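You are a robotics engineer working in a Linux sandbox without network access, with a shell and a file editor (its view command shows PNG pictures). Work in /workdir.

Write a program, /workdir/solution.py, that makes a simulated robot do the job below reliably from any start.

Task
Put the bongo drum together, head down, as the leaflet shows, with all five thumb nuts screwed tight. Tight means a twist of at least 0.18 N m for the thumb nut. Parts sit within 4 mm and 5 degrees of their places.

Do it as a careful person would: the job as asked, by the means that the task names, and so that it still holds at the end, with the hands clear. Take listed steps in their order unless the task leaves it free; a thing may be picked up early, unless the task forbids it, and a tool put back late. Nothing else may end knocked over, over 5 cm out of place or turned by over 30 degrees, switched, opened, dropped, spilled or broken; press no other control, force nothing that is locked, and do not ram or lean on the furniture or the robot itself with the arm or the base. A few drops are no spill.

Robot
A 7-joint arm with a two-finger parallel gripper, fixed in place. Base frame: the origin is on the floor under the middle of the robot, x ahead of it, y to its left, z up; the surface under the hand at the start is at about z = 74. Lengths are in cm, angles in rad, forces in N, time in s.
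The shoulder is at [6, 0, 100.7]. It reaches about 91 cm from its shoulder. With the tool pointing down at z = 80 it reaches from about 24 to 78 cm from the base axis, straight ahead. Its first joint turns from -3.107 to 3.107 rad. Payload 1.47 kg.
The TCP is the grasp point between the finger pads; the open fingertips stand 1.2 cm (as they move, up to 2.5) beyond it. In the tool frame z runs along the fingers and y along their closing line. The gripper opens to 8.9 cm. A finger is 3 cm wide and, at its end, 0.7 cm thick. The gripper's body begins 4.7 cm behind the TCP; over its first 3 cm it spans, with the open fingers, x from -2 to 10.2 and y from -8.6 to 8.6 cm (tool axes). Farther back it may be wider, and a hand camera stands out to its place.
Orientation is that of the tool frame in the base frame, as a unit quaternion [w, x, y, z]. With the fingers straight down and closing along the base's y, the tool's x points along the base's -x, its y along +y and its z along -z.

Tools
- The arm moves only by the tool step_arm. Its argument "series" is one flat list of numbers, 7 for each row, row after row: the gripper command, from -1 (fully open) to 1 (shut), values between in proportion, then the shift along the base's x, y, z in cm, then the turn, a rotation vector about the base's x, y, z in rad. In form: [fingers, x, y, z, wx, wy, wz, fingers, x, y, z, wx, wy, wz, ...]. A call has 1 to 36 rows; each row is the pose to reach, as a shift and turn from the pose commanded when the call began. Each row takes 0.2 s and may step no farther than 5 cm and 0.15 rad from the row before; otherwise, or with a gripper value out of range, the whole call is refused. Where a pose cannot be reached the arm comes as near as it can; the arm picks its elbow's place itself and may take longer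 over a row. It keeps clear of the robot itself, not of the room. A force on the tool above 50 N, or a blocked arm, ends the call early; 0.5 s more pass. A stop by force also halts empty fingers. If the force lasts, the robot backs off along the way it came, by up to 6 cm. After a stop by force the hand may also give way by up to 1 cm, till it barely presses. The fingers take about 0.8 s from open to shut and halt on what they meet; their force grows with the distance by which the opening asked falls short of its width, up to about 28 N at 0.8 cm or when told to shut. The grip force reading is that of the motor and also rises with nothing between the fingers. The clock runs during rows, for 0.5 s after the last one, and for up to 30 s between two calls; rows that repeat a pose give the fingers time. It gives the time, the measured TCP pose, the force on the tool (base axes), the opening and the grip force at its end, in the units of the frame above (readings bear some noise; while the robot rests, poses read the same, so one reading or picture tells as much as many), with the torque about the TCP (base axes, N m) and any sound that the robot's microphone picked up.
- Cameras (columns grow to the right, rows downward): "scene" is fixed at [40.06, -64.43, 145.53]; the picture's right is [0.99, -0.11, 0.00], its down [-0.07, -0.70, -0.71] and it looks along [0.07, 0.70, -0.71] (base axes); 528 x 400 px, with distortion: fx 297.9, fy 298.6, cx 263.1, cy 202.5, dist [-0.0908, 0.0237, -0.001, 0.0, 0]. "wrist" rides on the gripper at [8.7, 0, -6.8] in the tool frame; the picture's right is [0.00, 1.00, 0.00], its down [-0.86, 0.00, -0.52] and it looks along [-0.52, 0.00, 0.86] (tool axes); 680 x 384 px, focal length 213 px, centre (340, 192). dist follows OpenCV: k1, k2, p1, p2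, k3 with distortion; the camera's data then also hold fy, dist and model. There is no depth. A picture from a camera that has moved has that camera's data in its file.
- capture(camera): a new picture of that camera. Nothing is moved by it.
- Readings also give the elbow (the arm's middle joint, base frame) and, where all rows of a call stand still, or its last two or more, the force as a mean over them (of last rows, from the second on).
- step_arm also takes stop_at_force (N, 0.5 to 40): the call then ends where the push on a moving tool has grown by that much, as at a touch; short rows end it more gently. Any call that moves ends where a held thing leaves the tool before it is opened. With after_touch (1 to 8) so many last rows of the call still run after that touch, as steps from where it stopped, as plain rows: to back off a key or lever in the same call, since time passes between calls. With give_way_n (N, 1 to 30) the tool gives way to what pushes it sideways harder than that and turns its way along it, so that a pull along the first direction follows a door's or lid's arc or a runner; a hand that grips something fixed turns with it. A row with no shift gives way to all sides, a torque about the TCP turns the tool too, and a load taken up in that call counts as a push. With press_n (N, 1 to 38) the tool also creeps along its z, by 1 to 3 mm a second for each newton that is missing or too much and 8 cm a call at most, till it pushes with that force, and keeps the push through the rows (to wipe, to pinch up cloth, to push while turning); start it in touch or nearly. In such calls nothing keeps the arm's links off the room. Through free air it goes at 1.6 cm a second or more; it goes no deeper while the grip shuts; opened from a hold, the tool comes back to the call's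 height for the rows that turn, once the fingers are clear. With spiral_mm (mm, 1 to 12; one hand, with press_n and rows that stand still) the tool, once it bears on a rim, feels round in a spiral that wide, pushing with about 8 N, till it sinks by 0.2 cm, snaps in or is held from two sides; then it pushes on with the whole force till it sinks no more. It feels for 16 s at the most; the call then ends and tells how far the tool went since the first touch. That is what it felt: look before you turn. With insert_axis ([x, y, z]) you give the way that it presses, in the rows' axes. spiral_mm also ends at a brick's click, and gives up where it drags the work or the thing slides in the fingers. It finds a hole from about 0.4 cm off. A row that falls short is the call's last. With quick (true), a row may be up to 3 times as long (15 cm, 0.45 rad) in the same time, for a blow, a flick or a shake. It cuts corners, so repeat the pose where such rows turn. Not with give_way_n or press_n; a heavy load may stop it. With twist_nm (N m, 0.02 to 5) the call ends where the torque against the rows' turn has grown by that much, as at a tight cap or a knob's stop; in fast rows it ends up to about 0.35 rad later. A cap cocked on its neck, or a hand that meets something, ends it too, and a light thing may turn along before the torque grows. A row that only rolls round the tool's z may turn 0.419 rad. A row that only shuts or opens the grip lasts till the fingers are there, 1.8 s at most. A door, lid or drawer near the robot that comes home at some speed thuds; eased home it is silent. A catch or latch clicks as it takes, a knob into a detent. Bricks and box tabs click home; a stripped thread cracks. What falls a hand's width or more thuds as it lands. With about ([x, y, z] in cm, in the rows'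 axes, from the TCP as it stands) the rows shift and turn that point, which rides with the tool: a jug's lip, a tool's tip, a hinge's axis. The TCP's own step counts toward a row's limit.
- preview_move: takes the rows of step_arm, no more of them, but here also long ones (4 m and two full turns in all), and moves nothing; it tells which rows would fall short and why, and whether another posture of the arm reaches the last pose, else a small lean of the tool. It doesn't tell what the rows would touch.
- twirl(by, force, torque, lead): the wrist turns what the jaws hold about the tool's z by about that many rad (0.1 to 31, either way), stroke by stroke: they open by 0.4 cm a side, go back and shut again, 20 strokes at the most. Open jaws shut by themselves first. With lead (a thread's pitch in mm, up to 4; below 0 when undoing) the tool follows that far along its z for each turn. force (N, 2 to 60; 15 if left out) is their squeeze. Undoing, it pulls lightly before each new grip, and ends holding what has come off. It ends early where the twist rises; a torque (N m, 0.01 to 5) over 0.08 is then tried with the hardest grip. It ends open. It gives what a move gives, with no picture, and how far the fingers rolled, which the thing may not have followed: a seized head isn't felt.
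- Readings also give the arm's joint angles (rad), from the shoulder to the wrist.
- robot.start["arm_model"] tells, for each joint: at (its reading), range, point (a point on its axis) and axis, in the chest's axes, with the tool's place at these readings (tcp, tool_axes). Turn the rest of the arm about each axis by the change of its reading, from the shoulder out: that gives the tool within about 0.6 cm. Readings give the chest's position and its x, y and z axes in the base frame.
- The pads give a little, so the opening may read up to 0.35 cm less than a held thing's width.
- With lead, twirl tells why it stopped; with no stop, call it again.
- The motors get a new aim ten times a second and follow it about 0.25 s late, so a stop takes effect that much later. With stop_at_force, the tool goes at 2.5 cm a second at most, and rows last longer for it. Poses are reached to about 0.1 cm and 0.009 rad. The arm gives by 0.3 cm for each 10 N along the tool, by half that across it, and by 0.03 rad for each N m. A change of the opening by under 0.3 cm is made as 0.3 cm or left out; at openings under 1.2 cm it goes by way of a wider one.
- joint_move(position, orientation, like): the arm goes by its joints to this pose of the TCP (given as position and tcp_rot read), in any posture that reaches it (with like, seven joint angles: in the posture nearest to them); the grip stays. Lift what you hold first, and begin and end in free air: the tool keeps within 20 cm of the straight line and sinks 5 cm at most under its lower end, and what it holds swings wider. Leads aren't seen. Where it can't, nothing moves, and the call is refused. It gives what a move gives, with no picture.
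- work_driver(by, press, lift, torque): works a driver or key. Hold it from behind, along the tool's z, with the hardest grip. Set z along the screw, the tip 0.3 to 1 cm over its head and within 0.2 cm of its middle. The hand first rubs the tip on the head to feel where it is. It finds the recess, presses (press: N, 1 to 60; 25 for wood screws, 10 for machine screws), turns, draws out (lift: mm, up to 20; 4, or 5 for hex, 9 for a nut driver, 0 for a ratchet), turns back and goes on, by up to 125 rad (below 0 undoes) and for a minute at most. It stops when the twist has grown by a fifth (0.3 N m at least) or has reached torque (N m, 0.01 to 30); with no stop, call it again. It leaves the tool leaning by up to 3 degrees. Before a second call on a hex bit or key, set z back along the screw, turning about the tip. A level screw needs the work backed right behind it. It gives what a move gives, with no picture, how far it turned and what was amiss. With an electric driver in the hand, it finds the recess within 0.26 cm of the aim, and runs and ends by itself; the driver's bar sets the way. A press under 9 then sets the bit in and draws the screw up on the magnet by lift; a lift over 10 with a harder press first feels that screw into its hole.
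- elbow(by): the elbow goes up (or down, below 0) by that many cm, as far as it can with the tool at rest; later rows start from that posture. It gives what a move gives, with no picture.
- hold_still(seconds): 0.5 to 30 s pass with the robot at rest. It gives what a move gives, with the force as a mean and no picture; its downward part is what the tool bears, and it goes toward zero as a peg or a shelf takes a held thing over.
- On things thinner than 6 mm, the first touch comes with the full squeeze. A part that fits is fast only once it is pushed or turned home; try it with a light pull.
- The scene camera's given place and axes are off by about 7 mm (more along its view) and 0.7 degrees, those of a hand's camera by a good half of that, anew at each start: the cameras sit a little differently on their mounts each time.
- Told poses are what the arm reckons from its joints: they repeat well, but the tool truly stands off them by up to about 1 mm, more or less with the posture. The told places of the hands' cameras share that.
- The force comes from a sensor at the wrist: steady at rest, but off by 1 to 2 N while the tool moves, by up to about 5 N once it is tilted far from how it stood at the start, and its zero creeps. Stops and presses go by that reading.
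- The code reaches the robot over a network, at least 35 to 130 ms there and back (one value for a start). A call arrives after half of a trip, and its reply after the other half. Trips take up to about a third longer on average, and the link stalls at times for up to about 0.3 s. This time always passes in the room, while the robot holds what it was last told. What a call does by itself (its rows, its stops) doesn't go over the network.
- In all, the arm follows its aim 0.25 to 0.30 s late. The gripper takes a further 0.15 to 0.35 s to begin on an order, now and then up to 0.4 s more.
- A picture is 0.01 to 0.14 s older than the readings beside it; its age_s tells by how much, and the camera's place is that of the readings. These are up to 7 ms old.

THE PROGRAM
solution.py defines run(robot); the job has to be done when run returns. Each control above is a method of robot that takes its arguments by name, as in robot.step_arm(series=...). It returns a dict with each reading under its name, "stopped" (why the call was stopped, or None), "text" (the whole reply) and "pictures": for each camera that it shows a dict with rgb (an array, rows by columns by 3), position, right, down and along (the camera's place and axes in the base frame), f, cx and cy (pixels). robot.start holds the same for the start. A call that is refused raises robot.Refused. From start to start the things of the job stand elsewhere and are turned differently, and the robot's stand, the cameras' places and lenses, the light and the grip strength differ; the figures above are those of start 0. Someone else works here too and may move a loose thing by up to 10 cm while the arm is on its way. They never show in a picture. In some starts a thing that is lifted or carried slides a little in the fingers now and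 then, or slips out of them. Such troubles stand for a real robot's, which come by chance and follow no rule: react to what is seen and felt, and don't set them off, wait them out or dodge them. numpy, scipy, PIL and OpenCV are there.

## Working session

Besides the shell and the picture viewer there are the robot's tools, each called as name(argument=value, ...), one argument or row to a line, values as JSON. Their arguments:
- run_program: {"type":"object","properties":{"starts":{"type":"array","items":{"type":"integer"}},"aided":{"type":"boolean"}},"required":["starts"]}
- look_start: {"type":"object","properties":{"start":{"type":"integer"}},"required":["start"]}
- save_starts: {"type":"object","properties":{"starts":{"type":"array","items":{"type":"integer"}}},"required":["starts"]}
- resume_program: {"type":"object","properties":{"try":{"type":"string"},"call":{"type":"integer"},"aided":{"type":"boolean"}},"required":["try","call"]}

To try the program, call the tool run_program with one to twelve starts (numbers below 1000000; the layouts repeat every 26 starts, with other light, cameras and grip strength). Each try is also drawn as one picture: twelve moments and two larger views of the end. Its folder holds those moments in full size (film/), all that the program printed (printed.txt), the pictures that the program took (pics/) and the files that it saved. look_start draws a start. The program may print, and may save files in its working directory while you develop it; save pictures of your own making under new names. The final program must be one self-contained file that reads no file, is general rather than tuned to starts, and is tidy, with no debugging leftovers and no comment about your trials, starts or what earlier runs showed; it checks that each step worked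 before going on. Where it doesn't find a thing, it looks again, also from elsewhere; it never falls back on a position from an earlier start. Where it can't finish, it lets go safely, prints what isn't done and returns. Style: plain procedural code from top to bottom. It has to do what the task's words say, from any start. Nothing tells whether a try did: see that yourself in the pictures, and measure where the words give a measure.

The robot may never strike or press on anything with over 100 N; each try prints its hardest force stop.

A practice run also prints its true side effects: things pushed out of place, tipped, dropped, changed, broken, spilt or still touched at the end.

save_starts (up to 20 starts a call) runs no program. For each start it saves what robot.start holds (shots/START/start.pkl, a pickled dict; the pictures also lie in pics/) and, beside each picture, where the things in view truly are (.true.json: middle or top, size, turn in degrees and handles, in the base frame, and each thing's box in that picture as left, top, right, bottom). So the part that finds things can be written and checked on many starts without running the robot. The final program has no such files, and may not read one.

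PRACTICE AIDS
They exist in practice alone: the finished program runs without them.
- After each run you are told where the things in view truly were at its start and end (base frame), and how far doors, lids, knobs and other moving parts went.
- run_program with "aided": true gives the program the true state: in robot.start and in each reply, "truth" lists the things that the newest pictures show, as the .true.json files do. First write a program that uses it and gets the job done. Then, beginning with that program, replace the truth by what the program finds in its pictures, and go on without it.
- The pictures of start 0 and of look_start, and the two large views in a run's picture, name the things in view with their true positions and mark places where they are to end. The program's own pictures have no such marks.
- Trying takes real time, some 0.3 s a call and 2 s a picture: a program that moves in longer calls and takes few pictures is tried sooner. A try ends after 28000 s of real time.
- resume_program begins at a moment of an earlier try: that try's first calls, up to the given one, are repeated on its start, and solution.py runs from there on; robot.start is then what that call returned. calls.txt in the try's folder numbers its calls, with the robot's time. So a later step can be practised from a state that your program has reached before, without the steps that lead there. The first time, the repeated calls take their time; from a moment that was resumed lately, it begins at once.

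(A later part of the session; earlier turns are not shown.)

```bash
cd /workdir && ls && wc -l src/*.py && cat mk.sh && cat src/10_top.py src/20_arm.py
```

```text
dev
mk.sh
mont.py
pics
runs
shots
solution.py
src
start0
survey.py
  127 src/10_top.py
  132 src/20_arm.py
   90 src/30_shapes.py
  230 src/40_vision.py
  101 src/50_plan.py
  165 src/60_find.py
  294 src/70_work.py
 1139 total
#!/bin/bash
# mk.sh -> dev build; mk.sh final -> final build; mk.sh extra.py -> dev build with a _main
cd /workdir
if [ "$1" = final ]; then cat src/*.py > solution.py; else cat src/*.py dev/hook.py $1 > solution.py; fi
python -m py_compile solution.py && rm -rf __pycache__
"""Puts the bongo drum together, head down: head, shell, bottom ring, spacers, thumb nuts.

Lengths are in cm, angles in rad. A pose is a 4 x 4 matrix in the base frame. A part's own
frame has its origin in the middle of its underside, with z up and x towards a lug or an eye.
"""
from types import SimpleNamespace

import cv2
import numpy as np
from scipy.optimize import least_squares
from scipy.spatial import ConvexHull
from scipy.spatial.transform import Rotation

# The robot
SHOULDER = np.array([6.0, 0.0, 100.7])
MAST = np.array([-13.0, 13.0])
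FULL_OPENING = 8.9
WRIST_ROLL = 2.7                 # how far the last joint is used, either way
FINGER = ((0.8, 0.5, 0), (1.35, 3.5, 0.5), (2.4, 4.8, 3.5), (3.7, 9.0, 4.8))   # thickness, back, front
HAND_BODY = (((-2.0, 2.8), (-5, 5), (-9, -4.7)), ((-3.6, 3.6), (-5, 5), (-15, -9)),
             ((-5.3, -3.6), (-1.5, 1.5), (-11.6, -8.3)))
CAMERA_BODY = (((7.4, 10.3), (-1.2, 1.2), (-9.7, -6.7)),
               ((3.6, 5.8), (-0.5, 0.5), (-12.5, -10)), ((5.8, 7.4), (-0.5, 0.5), (-11, -8.8)))
WRIST_BODY = (((-5, 5), (-5, 5), (-27, -15)),)

# The parts
LUG_CIRCLE = 10.4
PITCH_ANGLE = 2 * np.pi / 5
CIRCLES = {"hoop": (0.9, (7.18, 8.7, 9.4)), "head": (1.9, (8.5,)), "shell": (12.5, (5.45, 6.27)),
           "ring": (1.8, (5.45, 7.2)), "spacer": (0.9, (0.5, 1.0)), "nut": (1.5, (0.42, 1.38))}
SMALL = ("spacer", "nut")
COUNT = {"hoop": 1, "head": 1, "shell": 1, "ring": 1, "spacer": 5, "nut": 5}
STUD_TIP = 16.8
THREAD_TOP = 15.7                # where a nut comes to rest before it is turned
THREAD_LEAD = 1.25               # mm
TIGHT = 0.26                     # N m
SEAT = {"head": 0.6, "shell": 0.9, "ring": 12.2, "spacer": 14.0, "nut": 14.9}   # over the bench
# Where a part is taken: radius, height of the fingertips, thickness, slope of the wall, opening before
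GRIPS = {"hoop": (LUG_CIRCLE, 11.2, 1.4, 0, 3.6), "head": (8.17, 0.7, 0.7, 0, 3.0),
         "shell": (6.1, 9.7, 0.85, 0.1, 3.4), "ring": (6.35, 0.2, 1.7, 0, 4.0),
         "spacer": (0, 0.1, 2.0, 0, 3.8), "nut": (0, 0.25, 2.7, 0, 4.4)}
LEANS = {"hoop": (0,), "head": (0.14,)}
# Where a part's colour is taken (radius, height, radius on the bench), and what tint() may give
TINTS = {"hoop": ((5.5, 0, 12.5), (-0.3, 0.25), (-0.12, 0.12), (-0.1, 0.1)),
         "head": ((5.0, 0.2, 11), (0.0, 0.7), (-0.08, 0.25), (0.09, 0.45)),
         "shell": ((5.85, 12.5, 10.5), (-1.5, 0.4), (0.2, 1.2), (0.0, 0.7)),
         "ring": ((6.3, 1.8, 9.5), (-1.6, -0.12), (-0.1, 0.18), (-0.1, 0.13)),
         "spacer": ((0.75, 0.9, 1.9), (0.15, 1.2), (-0.14, 0.14), (-0.06, 0.16)),
         "nut": ((0.9, 1.5, 2.5), (-1.0, 1.2), (-0.15, 0.6), (0.25, 2.0))}
LEAST_VOTE = {"hoop": 0.33, "head": 0.45, "shell": 0.4, "ring": 0.33, "spacer": 0.7, "nut": 0.55}
SURE = {"hoop": 0.4, "head": 0.55, "shell": 0.5, "ring": 0.35, "spacer": 0.55, "nut": 0.5}
LYING = (2, 2, 0, 0, 0, 0.2)     # the play, for fit(), of a part that lies on the bench

# The camera
EDGE_NOISE = 4.0                 # grey levels per pixel
SIGHT = 55.0                     # how far off a part can be made out

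# The room
BENCH = 74.0
CRUISE = 104.0                   # the TCP's height for moves by the joints
OVER = 96.0                      # the TCP's height for straight moves across the drum
STUD_REACH = 68.2                # how far from the shoulder the upright hand can work on a stud

job = SimpleNamespace()


class Trouble(Exception):
    """A step has not worked."""


# ---------------------------------------------------------------- poses

def pose(position=(0, 0, 0), turn=(0, 0, 0)):
    matrix = np.eye(4)
    matrix[:3, :3] = cv2.Rodrigues(np.array(turn, float))[0]
    matrix[:3, 3] = position
    return matrix


def spun(angle):
    return pose(turn=(0, 0, angle))


def shifted(matrix, x=0.0, y=0.0, z=0.0):
    return pose((x, y, z)) @ matrix


def placed(matrix, points):
    return np.asarray(points) @ matrix[:3, :3].T + matrix[:3, 3]


def turn_between(start, end):
    return Rotation.from_matrix(end[:3, :3] @ start[:3, :3].T).as_rotvec()


def wrap(angle):
    return (angle + np.pi) % (2 * np.pi) - np.pi


def heading(angle):
    return np.array([np.cos(angle), np.sin(angle), 0.0])


def bearing_of(point):
    return np.arctan2(point[1] - SHOULDER[1], point[0] - SHOULDER[0])


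def range_of(point):
    return np.hypot(point[1] - SHOULDER[1], point[0] - SHOULDER[0])


def hand_down(position, facing, lean=0.0):
    """Fingers down, camera looking towards `facing`; a lean above 0 lifts the camera."""
    return pose(position, (0, 0, facing)) @ pose(turn=(0, np.pi + lean, 0))


def facing_of(tool):
    return np.arctan2(-tool[0, 1], tool[1, 1])


def roll_of(tool):
    """About where the last joint stands at this pose."""
    return wrap(bearing_of(tool[:3, 3]) - facing_of(tool) - np.pi)


def polar(distance, bearing, z):
    return SHOULDER * (1, 1, 0) + distance * heading(bearing) + (0, 0, z)


# ---------------------------------------------------------------- the arm

def arm_at(angles):
    """The tool's pose, and a point and the direction of each joint's axis."""
    model = job.robot.start["arm_model"]
    frame, points, axes = pose((0, 0, SHOULDER[2])), [], []
    for angle, at, point, axis in zip(angles, model["at"], model["point"], model["axis"]):
        points.append(placed(frame, point))
        axes.append(frame[:3, :3] @ axis)
        joint = pose(turn=np.multiply(axis, angle - at))
        joint[:3, 3] = point - joint[:3, :3] @ point
        frame = frame @ joint
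    tool = pose(model["tcp"])
    tool[:3, :3] = np.transpose(model["tool_axes"])
    return frame @ tool, np.array(points), np.array(axes)


def solve_arm(tool, swing):
    """Joint angles for a pose, with the elbow `swing` cm to the right of the arm's plane."""
    bearing = bearing_of(tool[:3, 3])
    right = heading(bearing - np.pi / 2)
    twist = np.clip(swing / 10, -1, 1)
    angles = np.array([bearing - twist, 0.3, twist, 1.7, 0, 1.3, roll_of(tool)])
    low, high = np.transpose(job.robot.start["arm_model"]["range"]) + [[0.1], [-0.1]]
    low[3], low[6], high[6] = 0.62, -WRIST_ROLL, WRIST_ROLL
    for _ in range(30):
        now, points, axes = arm_at(angles)
        miss = np.r_[tool[:3, 3] - now[:3, 3], 30 * turn_between(now, tool)]
        elbow = np.cross(axes, points[3] - points) @ right * (np.arange(7) < 3)
        slopes = np.vstack([np.cross(axes, now[:3, 3] - points).T, 30 * axes.T,
                            0.1 * elbow, 0.1 * np.eye(7)[2], 0.3 * np.eye(7)])
        wanted = np.r_[miss, 0.1 * (swing - (points[3] - SHOULDER) @ right),
                       0.1 * (twist - angles[2]), np.zeros(7)]
        step = np.linalg.lstsq(slopes, wanted, rcond=None)[0]
        angles = np.clip(angles + step / max(1, np.abs(step).max() / 0.4), low, high)
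        if np.linalg.norm(miss) < 0.1 and np.abs(step).max() < 0.02:
            return angles
    return None


def posture(tool):
    """Elbow-up joint angles that reach a pose and keep the forearm off the mast, or None."""
    for swing in (0, 4, -4, 8, -8, 12, -12, 16, -16, 20, -20):
        angles = solve_arm(tool, swing)
        if angles is None and swing == 0:
            return None
        if angles is None:
            continue
        points = arm_at(angles)[1]
        forearm = np.linspace(points[3], points[4], 5)[:, :2]
        if np.all(np.linalg.norm(forearm - MAST, axis=1) > (16.5, 16.5, 14.5, 11.5, 10.5)):
            return angles
    return None


def note(reply):
    """Keeps the newest readings."""
    w, x, y, z = reply["tcp_rot"]
    job.tool = pose(reply["position"], Rotation.from_quat([x, y, z, w]).as_rotvec())
    job.width = reply["gripper_width"]
    job.force = np.array(reply["wrist_force"])
    job.reply = reply
    if job.held and job.width < job.held.width - 0.4:
        job.dropped, job.held = job.held, None
        raise Trouble(f"the {job.dropped.kind} has slipped from the fingers")
    return reply


def run_rows(rows, **options):
    """Runs rows of (shift, turn) with the present grip."""
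    series = [float(value) for row in rows for value in (job.grip, *row)]
    return note(job.robot.step_arm(series=series, **options))


def way_to(goal, about, count):
    """Poses along which the point `about` of the tool goes straight, and the wrist doesn't wind up."""
    swing = bearing_of(goal[:3, 3]) - bearing_of(job.tool[:3, 3]) - roll_of(goal) + roll_of(job.tool)
    if np.linalg.norm(turn_between(job.tool, goal)) < 0.4:
        swing = 0.0
    tilt = turn_between(job.tool, spun(-swing) @ goal)
    start, end = placed(job.tool, about), placed(goal, about)
    poses = []
    for share in np.arange(1, count + 1) / count:
        tool = spun(share * swing) @ pose(turn=share * tilt) @ job.tool
        tool[:3, 3] = start + share * (end - start) - tool[:3, :3] @ about
        poses.append(tool)
    return poses


def move(goal, pace=4.0, about=(0, 0, 0), **options):
    """Goes straight to a pose, at most `pace` cm a row, and comes to rest there."""
    poses = [job.tool] + way_to(goal, about, 12)
    stride = max(max(np.linalg.norm(b[:3, 3] - a[:3, 3]) / pace, np.linalg.norm(turn_between(a, b)) / 0.13)
                 for a, b in zip(poses, poses[1:]))
    poses = way_to(goal, about, int(12 * stride) + 1) + [goal]
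    for first in range(0, len(poses), 20):
        reply = run_rows([np.r_[tool[:3, 3] - job.tool[:3, 3], turn_between(job.tool, tool)]
                          for tool in poses[first:first + 20]], **options)
        if reply["stopped"]:
            break
    return reply


def travel(goal, **options):
    """Moves through free air, and checks that the tool got there in the planned posture."""
    reply = move(goal, **options)
    if reply["stopped"] and np.linalg.norm(job.force) > 8:
        raise Trouble("the hand met something")
    angles = posture(goal)
    if angles is not None and goal[2, 3] >= OVER - 2 and np.abs(angles - reply["joint angles"]).max() > 0.35:
        swing_to(goal)
    if np.linalg.norm(goal[:3, 3] - job.tool[:3, 3]) > 1.0:
        raise Trouble("the hand didn't get to its place")


def set_fingers(opening):
    job.grip = 1 - 2 * opening / FULL_OPENING
    return run_rows([np.zeros(6)])


def swing_to(tool):
    """Goes by the joints, through free air, into the posture planned for a pose."""
    angles = posture(tool)
    if angles is None:
        raise Trouble("a pose is out of reach")
    x, y, z, w = Rotation.from_matrix(tool[:3, :3]).as_quat().tolist()
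    return note(job.robot.joint_move(position=tool[:3, 3].tolist(), orientation=[w, x, y, z],
                                     like=angles.tolist()))
```

```bash
cd /workdir && cat src/30_shapes.py src/40_vision.py
```

```text
# ---------------------------------------------------------------- shapes

def rim(radius, z, side=0, at=(0, 0), arc=np.pi, middle=0.0):
    """Points of a level circular edge: place, direction, side it is seen from, bulge."""
    count = int(6 + arc * (6 + 3 * radius))
    angles = middle + arc * (2 * np.arange(count) + 1 - count) / count
    out = np.c_[np.cos(angles), np.sin(angles), np.zeros(count)]
    seen_from = side * out if side else np.tile((0, 0, 1), (count, 1))
    return np.c_[radius * out + (*at, z), np.cross((0, 0, 1), out), seen_from, np.zeros(count)]


def line(start, end, seen_from=(0, 0, 1), bulge=0.0, count=8):
    """Points of a straight edge; with a bulge, one outline of a rod round that line."""
    way = np.subtract(end, start) / np.linalg.norm(np.subtract(end, start))
    return np.c_[np.linspace(start, end, count), np.tile((*way, *seen_from, bulge), (count, 1))]


def edges_at(where, *edges):
    edges, turn = np.vstack(edges), where[:3, :3].T
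    return np.c_[placed(where, edges[:, :3]), edges[:, 3:6] @ turn, edges[:, 6:9] @ turn, edges[:, 9]]


def fivefold(*edges):
    return np.vstack([edges_at(spun(k * PITCH_ANGLE), *edges) for k in range(5)])


def rod(radius, low, high):
    return np.vstack([line((LUG_CIRCLE, 0, low), (LUG_CIRCLE, 0, high), bulge=bulge)
                      for bulge in (radius, -radius)])


NEAR, FAR = 1, -1
LUG = (LUG_CIRCLE, 0)
STUDS = fivefold(rod(0.39, 13.8, 16.3))
POSTS_OUTLINE = fivefold(rod(0.7, 9.0, 13.0))
EYE = rim(1.2, 1.8, at=LUG, arc=2.2)
RING_BODY = np.vstack([rim(5.5, 1.8), fivefold(
    rim(7.2, 1.8, arc=0.48, middle=np.pi / 5), line((7.4, 0.78, 1.8), (9.2, 0.78, 1.8), count=4),
    line((7.4, -0.78, 1.8), (9.2, -0.78, 1.8), count=4))])
EDGES = {
    "lugs": STUDS,
    "hoop": np.vstack([rim(7.2, 0.6), rim(9.41, 1.32), STUDS, POSTS_OUTLINE]),
    "head": np.vstack([rim(8.52, 1.9), rim(8.48, 0.05, NEAR), rim(7.82, 0.37, FAR)]),
    "shell": np.vstack([rim(6.3, 12.5), rim(5.47, 12.5), rim(7.71, 0.1, NEAR)]),
    "ring": np.vstack([RING_BODY, fivefold(EYE, rim(0.47, 1.8, at=LUG))]),
    "spacer": np.vstack([rim(1.01, 0.9), rim(1.0, 0, NEAR), rim(0.44, 0.85)]),
    "nut": np.vstack([rim(1.365, 1.5), rim(1.35, 0.4, NEAR), rim(0.38, 1.5)]),
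}
# The edges that a part still shows on the finished drum
SEATED_EDGES = {"head": EDGES["head"], "shell": EDGES["shell"], "ring": np.vstack([RING_BODY, fivefold(EYE)]),
                "spacer": np.vstack([rim(1.01, 0.9), rim(1.0, 0, NEAR)]),
                "nut": np.vstack([rim(1.365, 1.5), rim(1.35, 0.4, NEAR)])}
LUGS = [LUG_CIRCLE * heading(k * PITCH_ANGLE)[:2] for k in range(5)]
# What the hand must keep off, as upright tubes: x, y, inner radius, outer radius, top
POSTS = [(*lug, 0, radius, top) for lug in LUGS for radius, top in ((1.1, 1.3), (0.7, 13.3), (0.4, STUD_TIP))]
SOLIDS = {
    "lugs": POSTS,
    "hoop": POSTS + [(0, 0, 7.2, 9.4, 1.3)],
    "head": [(0, 0, 0, 8.5, 0.4), (0, 0, 7.8, 8.5, 1.9)],
    "shell": [(0, 0, 5.45, 6.4, 12.5), (0, 0, 5.8, 7.2, 9.5), (0, 0, 6.5, 7.9, 5.5)],
    "ring": [(0, 0, 5.5, 7.2, 1.8)] + [(*lug * out, 0, 1.2, 1.8) for lug in LUGS for out in (0.8, 1)],
    "spacer": [(0, 0, 0, 1.0, 0.9)],
    "nut": [(0, 0, 0, 1.4, 1.5)],
}
RADIUS = {"lugs": 11.3, "hoop": 11.3, "head": 8.5, "shell": 7.9, "ring": 11.6, "spacer": 1.0, "nut": 1.4}


def fingertip(opening):
    """How far the fingertips stand beyond the TCP."""
    return np.sqrt(5.5 ** 2 - (opening / 2 - 0.9) ** 2) - 3.0


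def hand_blocks(opening):
    """The gripper as boxes in the tool frame: ((x, x), (y, y), (z, z))."""
    tip, blocks = fingertip(opening), list(HAND_BODY)
    for side in (-1, 1):
        for thickness, back, front in FINGER:
            across = side * opening / 2, side * (opening / 2 + thickness)
            blocks.append(((-1.5, 1.5), across, (tip - back, tip - front)))
    return blocks


def block_points(block, spacing):
    """A grid of points on a box's faces."""
    ticks = [np.linspace(a, b, int(abs(b - a) / spacing) + 2) for a, b in block]
    grid = np.stack(np.meshgrid(*ticks), -1).reshape(-1, 3)
    return grid[np.any((grid == grid[0]) | (grid == grid[-1]), axis=1)]


# ---------------------------------------------------------------- seeing

def make_view(picture):
    axes = np.transpose([picture["right"], picture["down"], picture["along"]])
    rgb = cv2.GaussianBlur(picture["rgb"].astype(np.float32), (0, 0), 0.6)
    view = SimpleNamespace(
        told=pose(picture["position"], Rotation.from_matrix(axes).as_rotvec()),
        f=picture["f"], middle=np.array([picture["cx"], picture["cy"]]), rgb=np.rint(rgb).astype(np.uint8),
        slopes=[cv2.Scharr(rgb, -1, *way).astype(np.int16) for way in ((1, 0), (0, 1))],
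        open=np.zeros(rgb.shape[:2], np.float32))
    view.open[3:-3, 3:-3] = 1
    for block in hand_blocks(job.width):
        blank(view, placed(job.tool, block_points(block, 2.0)))
    return view


def blank(view, points):
    """Marks the area that some points span as hidden in a view."""
    pixels, local = project(view, points)
    if np.any(local[:, 2] > 1.5):
        hull = cv2.convexHull(pixels[local[:, 2] > 1.5].astype(np.int32))
        cv2.fillConvexPoly(view.open, hull, 0)
        cv2.polylines(view.open, [hull], True, 0, 5 if job.calibrated else 25)


def blank_part(view, part):
    for x, y, inner, outer, top in SOLIDS[part.kind]:
        for start in np.arange(0, 2 * np.pi, 0.3):
            blank(view, placed(part.pose, [(x, y, z) + radius * heading(angle) for z in (0, top)
                                           for radius in (inner, outer) for angle in (start, start + 0.3)]))


def look():
    return make_view(job.robot.capture(camera="wrist")["pictures"]["wrist"])


def camera_of(view):
    return view.told @ job.mount


def project(view, points):
    """Pixels of points, and the points in the camera's frame."""
    local = placed(np.linalg.inv(camera_of(view)), points)
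    pixels = view.middle + view.f * local[..., :2] / np.maximum(local[..., 2:], 0.05)
    return np.where(local[..., 2:] > 1, pixels, -99), local


def sample(image, pixels, method=cv2.INTER_LINEAR):
    grid = np.atleast_2d(pixels).astype(np.float32).reshape(len(pixels), -1, 2)
    return cv2.remap(image, grid, None, method).astype(np.float32).reshape(pixels.shape[:-1] + image.shape[2:])


def outline(view, edges, where):
    """The edge points that a view shows: their places, pixels and normals in the picture."""
    points = placed(where, edges[:, :3])
    way, seen_from = edges[:, 3:6] @ where[:3, :3].T, edges[:, 6:9] @ where[:3, :3].T
    sight = camera_of(view)[:3, 3] - points
    sight /= np.linalg.norm(sight, axis=1, keepdims=True)
    aside = np.cross(way, sight)
    spread = np.linalg.norm(aside, axis=1) + 1e-9
    points = points + aside * (edges[:, 9] / spread)[:, None]
    pixels = project(view, points)[0]
    along = project(view, points + 0.01 * way)[0] - pixels
    normals = along[:, ::-1] * (1, -1) / (np.linalg.norm(along, axis=1, keepdims=True) + 1e-9)
    shown = (np.sum(sight * seen_from, 1) > 0.15) & (spread > 0.3) & (sample(view.open, pixels) > 0.99)
    return points[shown], pixels[shown], normals[shown]


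def edge_strength(view, pixels, normals):
    """The picture's slope across and along the expected edges."""
    x, y = (sample(slope, pixels, cv2.INTER_CUBIC) / 32 for slope in view.slopes)
    nx, ny = normals[..., :1], normals[..., 1:]
    return np.linalg.norm(x * nx + y * ny, axis=-1), np.linalg.norm(x * ny - y * nx, axis=-1)


def edge_offsets(view, pixels, normals, reach):
    """How far along its normal each pixel's edge lies, and how much it is to be trusted."""
    steps = np.arange(-reach - 0.5, reach + 0.6, 0.5)
    across, along = edge_strength(view, pixels[:, None] + steps[:, None] * normals[:, None],
                                  normals[:, None])
    left, top, right = across[:, :-2], across[:, 1:-1], across[:, 2:]
    peaks = (top > left) & (top >= right) & (top > 1.5 * along[:, 1:-1])
    trust = peaks * top ** 2 / (top ** 2 + EDGE_NOISE ** 2)
    best = np.arange(len(pixels)), np.argmax(trust / (1 + (steps[1:-1] / reach) ** 2), axis=1)
    fraction = 0.25 * (left - right)[best] / np.minimum((left - 2 * top + right)[best], -1e-6)
    return steps[1:-1][best[1]] + np.clip(fraction, -0.25, 0.25), trust[best]


def agreement(edges, where, views):
    """How well the views' edges agree with a pose (up to 1), and on how many points."""
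    total, count = 0.0, 0
    for view in views:
        _, pixels, normals = outline(view, edges, where)
        if len(pixels):
            across, along = edge_strength(view, pixels, normals)
            total += np.sum((across ** 2 - along ** 2) / (across ** 2 + along ** 2 + EDGE_NOISE ** 2))
            count += len(pixels)
    return total / (count + 5), count


def fit(parts, views, play, pivot=None, calibrate=False, reaches=(4, 3, 2, 1.5, 1.5)):
    """Moves the parts' poses till their edges lie on those in the views.

    `play` says how far each may be off along and about the axes of `pivot`, or its own.
    With `calibrate`, the camera's place on its mount is fitted as well.
    """
    plays = np.r_[np.tile(play, len(parts)), np.repeat((1.0, 0.02), 3) * calibrate] + 1e-6
    moved = np.zeros(len(plays))
    for reach in reaches:
        normal, pull = np.diag(plays ** -2.0), -moved * plays ** -2.0
        frames = [part.pose if pivot is None else pivot for part in parts]
        for index, (part, frame) in enumerate(zip(parts, frames)):
            columns = np.r_[6 * index:6 * index + 6, -6:0]
            for view in views:
                points, pixels, normals = outline(view, part.edges, part.pose)
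                if len(points) < 5:
                    continue
                offsets, trust = edge_offsets(view, pixels, normals, reach)
                local = project(view, points)[1]
                seen = np.c_[normals * view.f, -np.sum(normals * (pixels - view.middle), 1)]
                seen /= local[:, 2:]
                own = seen @ camera_of(view)[:3, :3].T @ frame[:3, :3]
                lever = placed(np.linalg.inv(frame), points)
                slopes = np.c_[own, np.cross(lever, own), -seen, -np.cross(local, seen)]
                weights = trust / (1 + (offsets / (0.4 * reach)) ** 2)
                normal[np.ix_(columns, columns)] += slopes.T * weights @ slopes
                pull[columns] += slopes.T * weights @ offsets
        step = np.linalg.solve(normal, pull)
        moved += step
        for part, frame, change in zip(parts, frames, step.reshape(-1, 6)):
            part.pose = frame @ pose(change[:3], change[3:]) @ np.linalg.inv(frame) @ part.pose
        job.mount = job.mount @ pose(step[-6:-3], step[-3:])


def circle_votes(view, kind, centre, half, cell, floor):
    """A map round `centre` of how well the view shows a part's top circles there, 0 if unseen."""
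    height, radii = CIRCLES[kind]
    border = int(max(radii) / cell) + 2
    ticks = cell * np.arange(-int(half / cell) - border, int(half / cell) + border + 1)
    x, y = np.meshgrid(centre[0] + ticks, centre[1] + ticks)
    pixels, local = project(view, np.dstack([x, y, np.full_like(x, floor + height)]))
    flat = sample(view.rgb, pixels)
    shown = cv2.erode(sample(view.open, pixels), None) * (local[..., 2] < SIGHT)
    along_x, along_y = cv2.Scharr(flat, -1, 1, 0) / 32, cv2.Scharr(flat, -1, 0, 1) / 32
    xx, yy, xy = (np.sum(a * b, 2) for a, b in ((along_x, along_x), (along_y, along_y), (along_x, along_y)))
    scale = shown / (xx + yy + (EDGE_NOISE * cell * view.f / np.maximum(local[..., 2], 5)) ** 2)
    x, y = np.meshgrid(*[cell * np.arange(-border, border + 1)] * 2)
    rings = sum(np.exp(-0.5 * ((np.hypot(x, y) - radius) / (0.6 * cell)) ** 2) for radius in radii)
    rings, angles = rings / rings.sum(), 2 * np.arctan2(y, x)
    votes = (cv2.filter2D(scale * (xx - yy), -1, rings * np.cos(angles))
             + cv2.filter2D(scale * 2 * xy, -1, rings * np.sin(angles)))
    share = cv2.filter2D(shown, -1, rings)
    return (votes / np.maximum(share, 0.7))[border:-border, border:-border]


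def tint(view, kind, spot, floor):
    """Brightness, redness and yellowness of a part against the bench round it, as log ratios."""
    radius, height, around = TINTS[kind][0]
    colours = []
    for circle in (rim(radius, floor + height, at=spot), rim(around, floor, at=spot)):
        pixels = project(view, circle[:, :3])[0]
        pixels = pixels[sample(view.open, pixels) > 0.99]
        if len(pixels) < 4:
            return np.full(3, np.nan)
        colours.append(np.log(np.median(sample(view.rgb, pixels), 0) + 5))
    red, green, blue = colours[0] - colours[1]
    return np.array([green, red - green, green - blue])


def sightings(view, kind, centre, half, floor=BENCH):
    """The places within `half` of `centre` where a view shows a part of this kind."""
    cell = 0.125 if kind in SMALL else 0.25
    half = cell * int(half / cell)
    votes = circle_votes(view, kind, centre, half, cell, floor)
    found = []
    for row, column in np.argwhere((votes == cv2.dilate(votes, np.ones((15, 15)))) & (votes > LEAST_VOTE[kind])):
        spot = centre[:2] + cell * np.array([column, row]) - half
        low, high = np.transpose(TINTS[kind][1:])
        colour = tint(view, kind, spot, floor)
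        if np.all((colour > low) & (colour < high)):
            found.append(SimpleNamespace(view=view, spot=spot, vote=votes[row, column]))
    return found


def new_part(kind, where):
    return SimpleNamespace(kind=kind, pose=where, edges=EDGES[kind], lug=None)


def spot_parts(kind, views, floor=BENCH):
    """The parts of a kind on which two views or more agree, the surest first."""
    seen = []
    for view in views:
        camera = camera_of(view)
        seen += sightings(view, kind, camera[:3, 3] + 20 * camera[:3, 2], 45, floor)
    parts = []
    while seen:
        spots = np.array([one.spot for one in seen])
        together = np.linalg.norm(spots[:, None] - spots, axis=2) < (1.8 if kind in SMALL else 3.0)
        support = together @ np.array([one.vote ** 3 for one in seen])
        group = together[np.argmax(support)]
        if group.sum() > 1:
            parts.append(new_part(kind, pose((*spots[group].mean(0), floor))))
            parts[-1].seen = [one for one, inside in zip(seen, group) if inside]
            parts[-1].support = support.max()
        seen = [one for one, inside in zip(seen, group) if not inside]
    return parts


def calibrate_roughly(parts):
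    """Fits the camera's place on its mount so that the views agree on where the parts are."""
    marks = [(index, one.view, project(one.view, (*one.spot, BENCH + CIRCLES[part.kind][0]))[0])
             for index, part in enumerate(parts) for one in part.seen]
    tops = np.array([part.pose[:3, 3] + (0, 0, CIRCLES[part.kind][0]) for part in parts])

    def misses(values):
        job.mount = pose(values[:3], 0.02 * values[3:6])
        tops[:, :2] = values[6:].reshape(-1, 2)
        return np.concatenate([values[:6]] + [project(view, tops[index])[0] - pixel
                                              for index, view, pixel in marks])

    misses(least_squares(misses, np.r_[np.zeros(6), tops[:, :2].ravel()], loss="soft_l1", f_scale=0.5).x)
    for part, top in zip(parts, tops):
        part.pose[:2, 3] = top[:2]


def turn_to_lugs(part, views):
    """Finds which way the lugs of the hoop, or the eyes of the ring, point."""
    turns = [part.pose @ spun(angle) for angle in np.arange(-PITCH_ANGLE / 2, PITCH_ANGLE / 2, 0.015)]
    part.pose = max(turns, key=lambda where: agreement(part.edges, where, views)[0])
```

```bash
cd /workdir && cat src/50_plan.py src/60_find.py
```

```text
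# ---------------------------------------------------------------- planning

def everything(but=None):
    return [part for part in [job.hoop] + job.fitted + job.loose if part is not but]


def clearance(points, parts):
    """The least distance from the points to the parts, which count as reaching down to the bench."""
    least = 10.0
    for part in parts:
        x, y, inner, outer, top = np.transpose(SOLIDS[part.kind])
        local = placed(np.linalg.inv(part.pose), points)
        local = local[(local[:, 2] < top.max() + 4) & (np.hypot(*local.T[:2]) < RADIUS[part.kind] + 4)]
        radius = np.hypot(local[:, :1] - x, local[:, 1:2] - y)
        aside = np.maximum(np.maximum(inner - radius, radius - outer), 0)
        least = np.min(np.hypot(aside, np.maximum(local[:, 2:] - top, 0)), initial=least)
    return least


def beyond_job(points):
    """How far each point lies outside the area that the job's parts take up."""
    return np.max(points[:, :2] @ job.area[:, :2].T + job.area[:, 2], axis=1)


def within_reach(tool):
    """The pose itself, or one moved towards the arm's middle range till it can be reached."""
    inward = heading(bearing_of(tool[:3, 3])) * np.sign(45 - range_of(tool[:3, 3]))
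    for distance in range(0, 24, 2):
        if posture(shifted(tool, *distance * inward)) is not None:
            return shifted(tool, *distance * inward)
    return None


def choose(tools, opening, obstacles, lift):
    """The best of some poses: reached also `lift` cm higher, the hand well clear of everything."""
    hand = np.vstack([block_points(block, 0.7) for block in hand_blocks(opening) + list(CAMERA_BODY)]
                     + [block_points(block, 1.5) for block in WRIST_BODY])
    costs = {}
    for index, tool in enumerate(tools):
        points = placed(tool, hand)
        gap = clearance(points, obstacles) if abs(roll_of(tool)) < WRIST_ROLL - 0.2 else 0
        if gap > 0.2:
            straying = np.max(beyond_job(points) - 0.45 * (points[:, 2] - BENCH))
            costs[index] = (1 / min(gap, 3) + 0.2 * max(straying, 0) + 0.03 * roll_of(tool) ** 2
                            + 0.004 * abs(range_of(tool[:3, 3]) - 45))
    for tool in (tools[index] for index in sorted(costs, key=costs.get)):
        near = shifted(tool, z=lift)
        if posture(tool) is None or posture(near) is None:
            continue
        above = within_reach(shifted(near, z=max(OVER - near[2, 3], 0)))
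        if above is not None and all(
                clearance(placed(near, hand) + share * (above - near)[:3, 3], obstacles) > 0.2
                for share in (0.2, 0.4, 0.6, 0.8)):
            return tool, above
    return None


def grip_on(kind, azimuth, side, lean):
    """A tool pose in the part's frame, with the fingers closing along a radius."""
    radius, height, thickness, slope, _ = GRIPS[kind]
    corner = min(lean / 0.4, 1.5) if kind in SMALL else 0.0
    spot = pose((radius, 0, height + (1.5 - corner) * np.sin(lean)), (0, -slope, 0))
    return (spun(azimuth) @ spot @ hand_down((0, 0, 0), side * np.pi / 2, lean)
            @ pose((corner, 0, -fingertip(thickness))))


def plan_grip(part):
    """A grip on a part, as upright as its place allows, and the pose from which to come down."""
    if part.kind in SMALL:
        ways = [(azimuth, 1) for azimuth in np.arange(0, 2 * np.pi, 0.13)]
    elif part.kind == "hoop":
        nearest = min(range(5), key=lambda k: range_of(placed(part.pose, (*LUGS[k], 0))))
        ways = [(nearest * PITCH_ANGLE, side) for side in np.arange(0, 4, 0.25)]
    else:
        step = PITCH_ANGLE if part.kind == "ring" else PITCH_ANGLE / 4
        ways = [(azimuth, side) for azimuth in np.arange(step / 2, 2 * np.pi, step) for side in (-1, 1)]
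    for lean in LEANS.get(part.kind, np.arange(0, 0.9, 0.1)):
        grips = [part.pose @ grip_on(part.kind, azimuth, side, lean) for azimuth, side in ways]
        plan = choose(grips, GRIPS[part.kind][4], everything(but=part), 4.0)
        if plan:
            return plan
    raise Trouble(f"no way to take the {part.kind}")


def seat_of(kind, lug=None):
    """Where a part belongs, in the hoop's frame."""
    return pose((*(LUGS[lug] if kind in SMALL else (0, 0)), SEAT[kind]))


def plan_seating(part, seat):
    """The turn about its own axis with which the held part is best brought to its seat."""
    step = {"head": 0.025, "ring": PITCH_ANGLE}.get(part.kind, 0.13)
    seats = [seat @ spun(angle) for angle in np.arange(0, 2 * np.pi - 0.01, step)]
    tools = [job.hoop.pose @ one @ np.linalg.inv(job.hold) for one in seats]
    lugs = new_part("lugs", job.hoop.pose)
    plan = choose(tools, GRIPS[part.kind][2] + 1.2, [lugs], STUD_TIP + 1.3 - seat[2, 3])
    if plan is None:
        raise Trouble(f"no way to bring the {part.kind} to its seat")
    return np.linalg.inv(job.hoop.pose) @ plan[0] @ job.hold


# ---------------------------------------------------------------- finding things

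def rise():
    """Takes the hand straight up, till it's over everything."""
    if job.tool[2, 3] < OVER - 0.5:
        move(shifted(job.tool, z=min(4.0, OVER - job.tool[2, 3])))
        above = shifted(job.tool, z=OVER - job.tool[2, 3])
        travel(above if within_reach(above) is None else within_reach(above))


def sweep(distance, bearings, side):
    """Views from an arc round the robot, looking along it to the left (side 1) or right (-1)."""
    if job.tool[2, 3] < CRUISE:
        rise()
        move(within_reach(shifted(job.tool, z=CRUISE - job.tool[2, 3])))
    views = []
    for bearing in np.radians(bearings):
        try:
            swing_to(hand_down(polar(distance, bearing, CRUISE + 2), bearing + side * np.pi / 2))
            views.append(look())
        except (Trouble, job.robot.Refused):
            continue
    return views


def views_round(spot, count):
    """Views from over a spot, with the camera on different sides of it."""
    rise()
    rolls = np.linspace(-np.pi, np.pi, 2 * count + 1)[1::2] * (1 if roll_of(job.tool) < 0 else -1)
    views = []
    for roll in rolls:
        tool = within_reach(hand_down((*spot[:2], OVER), bearing_of(spot) - roll - np.pi))
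        if tool is not None:
            travel(tool)
            views.append(look())
    return views


def near_views(part, views):
    return [view for view in views if np.linalg.norm(view.told[:3, 3] - part.pose[:3, 3]) < 50]


def bench_views(distance):
    return sweep(distance, range(-80, 121, 20), 1) + sweep(distance + 6, range(110, -71, -20), -1)


def survey():
    """Finds the parts, and with them the camera's true place on the hand."""
    views = sweep(46, range(-100, 101, 25), 1) + sweep(54, range(115, -61, -25), -1)
    hoops = spot_parts("hoop", views)
    if not hoops:
        views += sweep(36, range(-90, 111, 20), 1) + sweep(62, range(100, -101, -20), -1)
        hoops = spot_parts("hoop", views)
    if not hoops:
        raise Trouble("the hoop isn't to be seen")
    views += views_round(hoops[0].pose[:3, 3], 4)
    parts = [part for kind, count in COUNT.items() for part in spot_parts(kind, views)[:count]]
    calibrate_roughly(parts)
    for part in parts:
        if part.kind in ("hoop", "ring"):
            turn_to_lugs(part, near_views(part, views))
    fit(parts, views, LYING, calibrate=True, reaches=(2, 1.5, 1.5, 1.5))
    job.calibrated = True
    job.hoop, *job.loose = parts
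    fit([job.hoop], views[-4:], LYING)
    outlines = [placed(part.pose, rim(RADIUS[part.kind], 0)[:, :3])[:, :2] for part in parts]
    job.area = ConvexHull(np.vstack(outlines + [SHOULDER[:2]])).equations
    job.spots = [part.pose[:3, 3].copy() for part in job.loose]


def renew_loose(views):
    """Brings the list of loose parts up to date from fresh views."""
    renewed = []
    for kind in SEAT:
        wanted = COUNT[kind] - sum(part.kind == kind for part in job.fitted)
        found, unseen = [], []
        for part in spot_parts(kind, views)[:2 * wanted] if wanted else []:
            if kind == "ring":
                turn_to_lugs(part, near_views(part, views))
            fit([part], near_views(part, views), LYING)
            part.score = agreement(part.edges, part.pose, near_views(part, views))[0]
            if part.score > SURE[kind]:
                found.append(part)
        for part in job.loose:
            score, count = agreement(part.edges, part.pose, near_views(part, views))
            if part.kind == kind and (count < 2 * len(part.edges) or score > SURE[kind] / 2) and all(
                    np.linalg.norm((part.pose - other.pose)[:2, 3]) > 1.8 for other in found):
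                unseen.append(part)
        renewed += (sorted(found, key=lambda part: -part.score) + unseen)[:wanted]
    job.loose = renewed


def next_loose(kind):
    """The loose part of a kind that has most room round it; looked for if none is known."""
    for distance in (46, 58, 34, None):
        parts = [part for part in job.loose if part.kind == kind]
        if parts:
            return max(parts, key=lambda part: clearance(
                placed(part.pose, [(0, 0, 0.5)]), everything(but=part)))
        if distance:
            renew_loose(bench_views(distance))
    raise Trouble(f"no loose {kind} is to be seen")


def confirm(part):
    """Measures a part in a new picture; it has to be where it was last seen."""
    view, before = look(), part.pose
    fit([part], [view], LYING)
    score = agreement(part.edges, part.pose, [view])[0]
    if score < SURE[part.kind] or np.linalg.norm((part.pose - before)[:3, 3]) > 1.0:
        job.loose = [other for other in job.loose if other is not part]
        raise Trouble(f"the {part.kind} isn't where it was")


def move_drum(hoop_pose):
    job.hoop.pose = hoop_pose
    for part in job.fitted:
        part.pose = hoop_pose @ part.seat


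def drum_edges():
    """The edges by which the drum, as far as it's built, is measured; in the hoop's frame."""
    kinds = [part.kind for part in job.fitted]
    if "shell" not in kinds:
        return np.vstack([STUDS, POSTS_OUTLINE, rim(9.41, 1.32)] + [rim(7.2, 0.6)] * ("head" not in kinds))
    if "ring" not in kinds:
        return np.vstack([STUDS, STUDS, POSTS_OUTLINE])
    ring = job.fitted[kinds.index("ring")]
    edges = [edges_at(ring.seat, RING_BODY)]
    for lug in range(5):
        on_stud, turn = [part for part in job.fitted if part.lug == lug], spun(lug * PITCH_ANGLE)
        if on_stud:
            edges.append(edges_at(on_stud[-1].seat, SEATED_EDGES[on_stud[-1].kind]))
        else:
            edges.append(edges_at(turn, EYE) + (0, 0, SEAT["ring"], *np.zeros(7)))
        if len(on_stud) < 2:
            edges += [edges_at(turn, rod(0.39, 14.4 + 0.9 * len(on_stud), 16.4))] * 2
    return np.vstack(edges)


def fit_drum(views, play, reaches):
    """Fits the drum's place to some views, and tells whether they show it there."""
    job.hoop.edges = drum_edges()
    fit([job.hoop], views, (play, play, 0, 0, 0, play / 10), reaches=reaches)
    move_drum(job.hoop.pose)
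    return agreement(job.hoop.edges, job.hoop.pose, views)[0] > SURE["hoop"]


def measure_drum():
    """Measures the drum's place from all round, after a search if it has gone. Gives the views."""
    views = views_round(job.hoop.pose[:3, 3], 3)
    if fit_drum(views, 2.0, (8, 6, 4, 3, 2, 1.5, 1.5)):
        return views
    top = ([job.hoop] + [part for part in job.fitted if part.kind not in SMALL])[-1]
    for distance in (46, 58, 34):
        views += bench_views(distance)
        for found in spot_parts(top.kind, views, top.pose[2, 3])[:2]:
            job.hoop.pose = shifted(job.hoop.pose, *(found.pose - job.hoop.pose)[:2, 3])
            close = views_round(job.hoop.pose[:3, 3], 3)
            turn_to_lugs(job.hoop, close)
            if fit_drum(close, 2.0, (8, 6, 4, 3, 2, 1.5, 1.5)):
                return close
    raise Trouble("the drum isn't to be seen")
```

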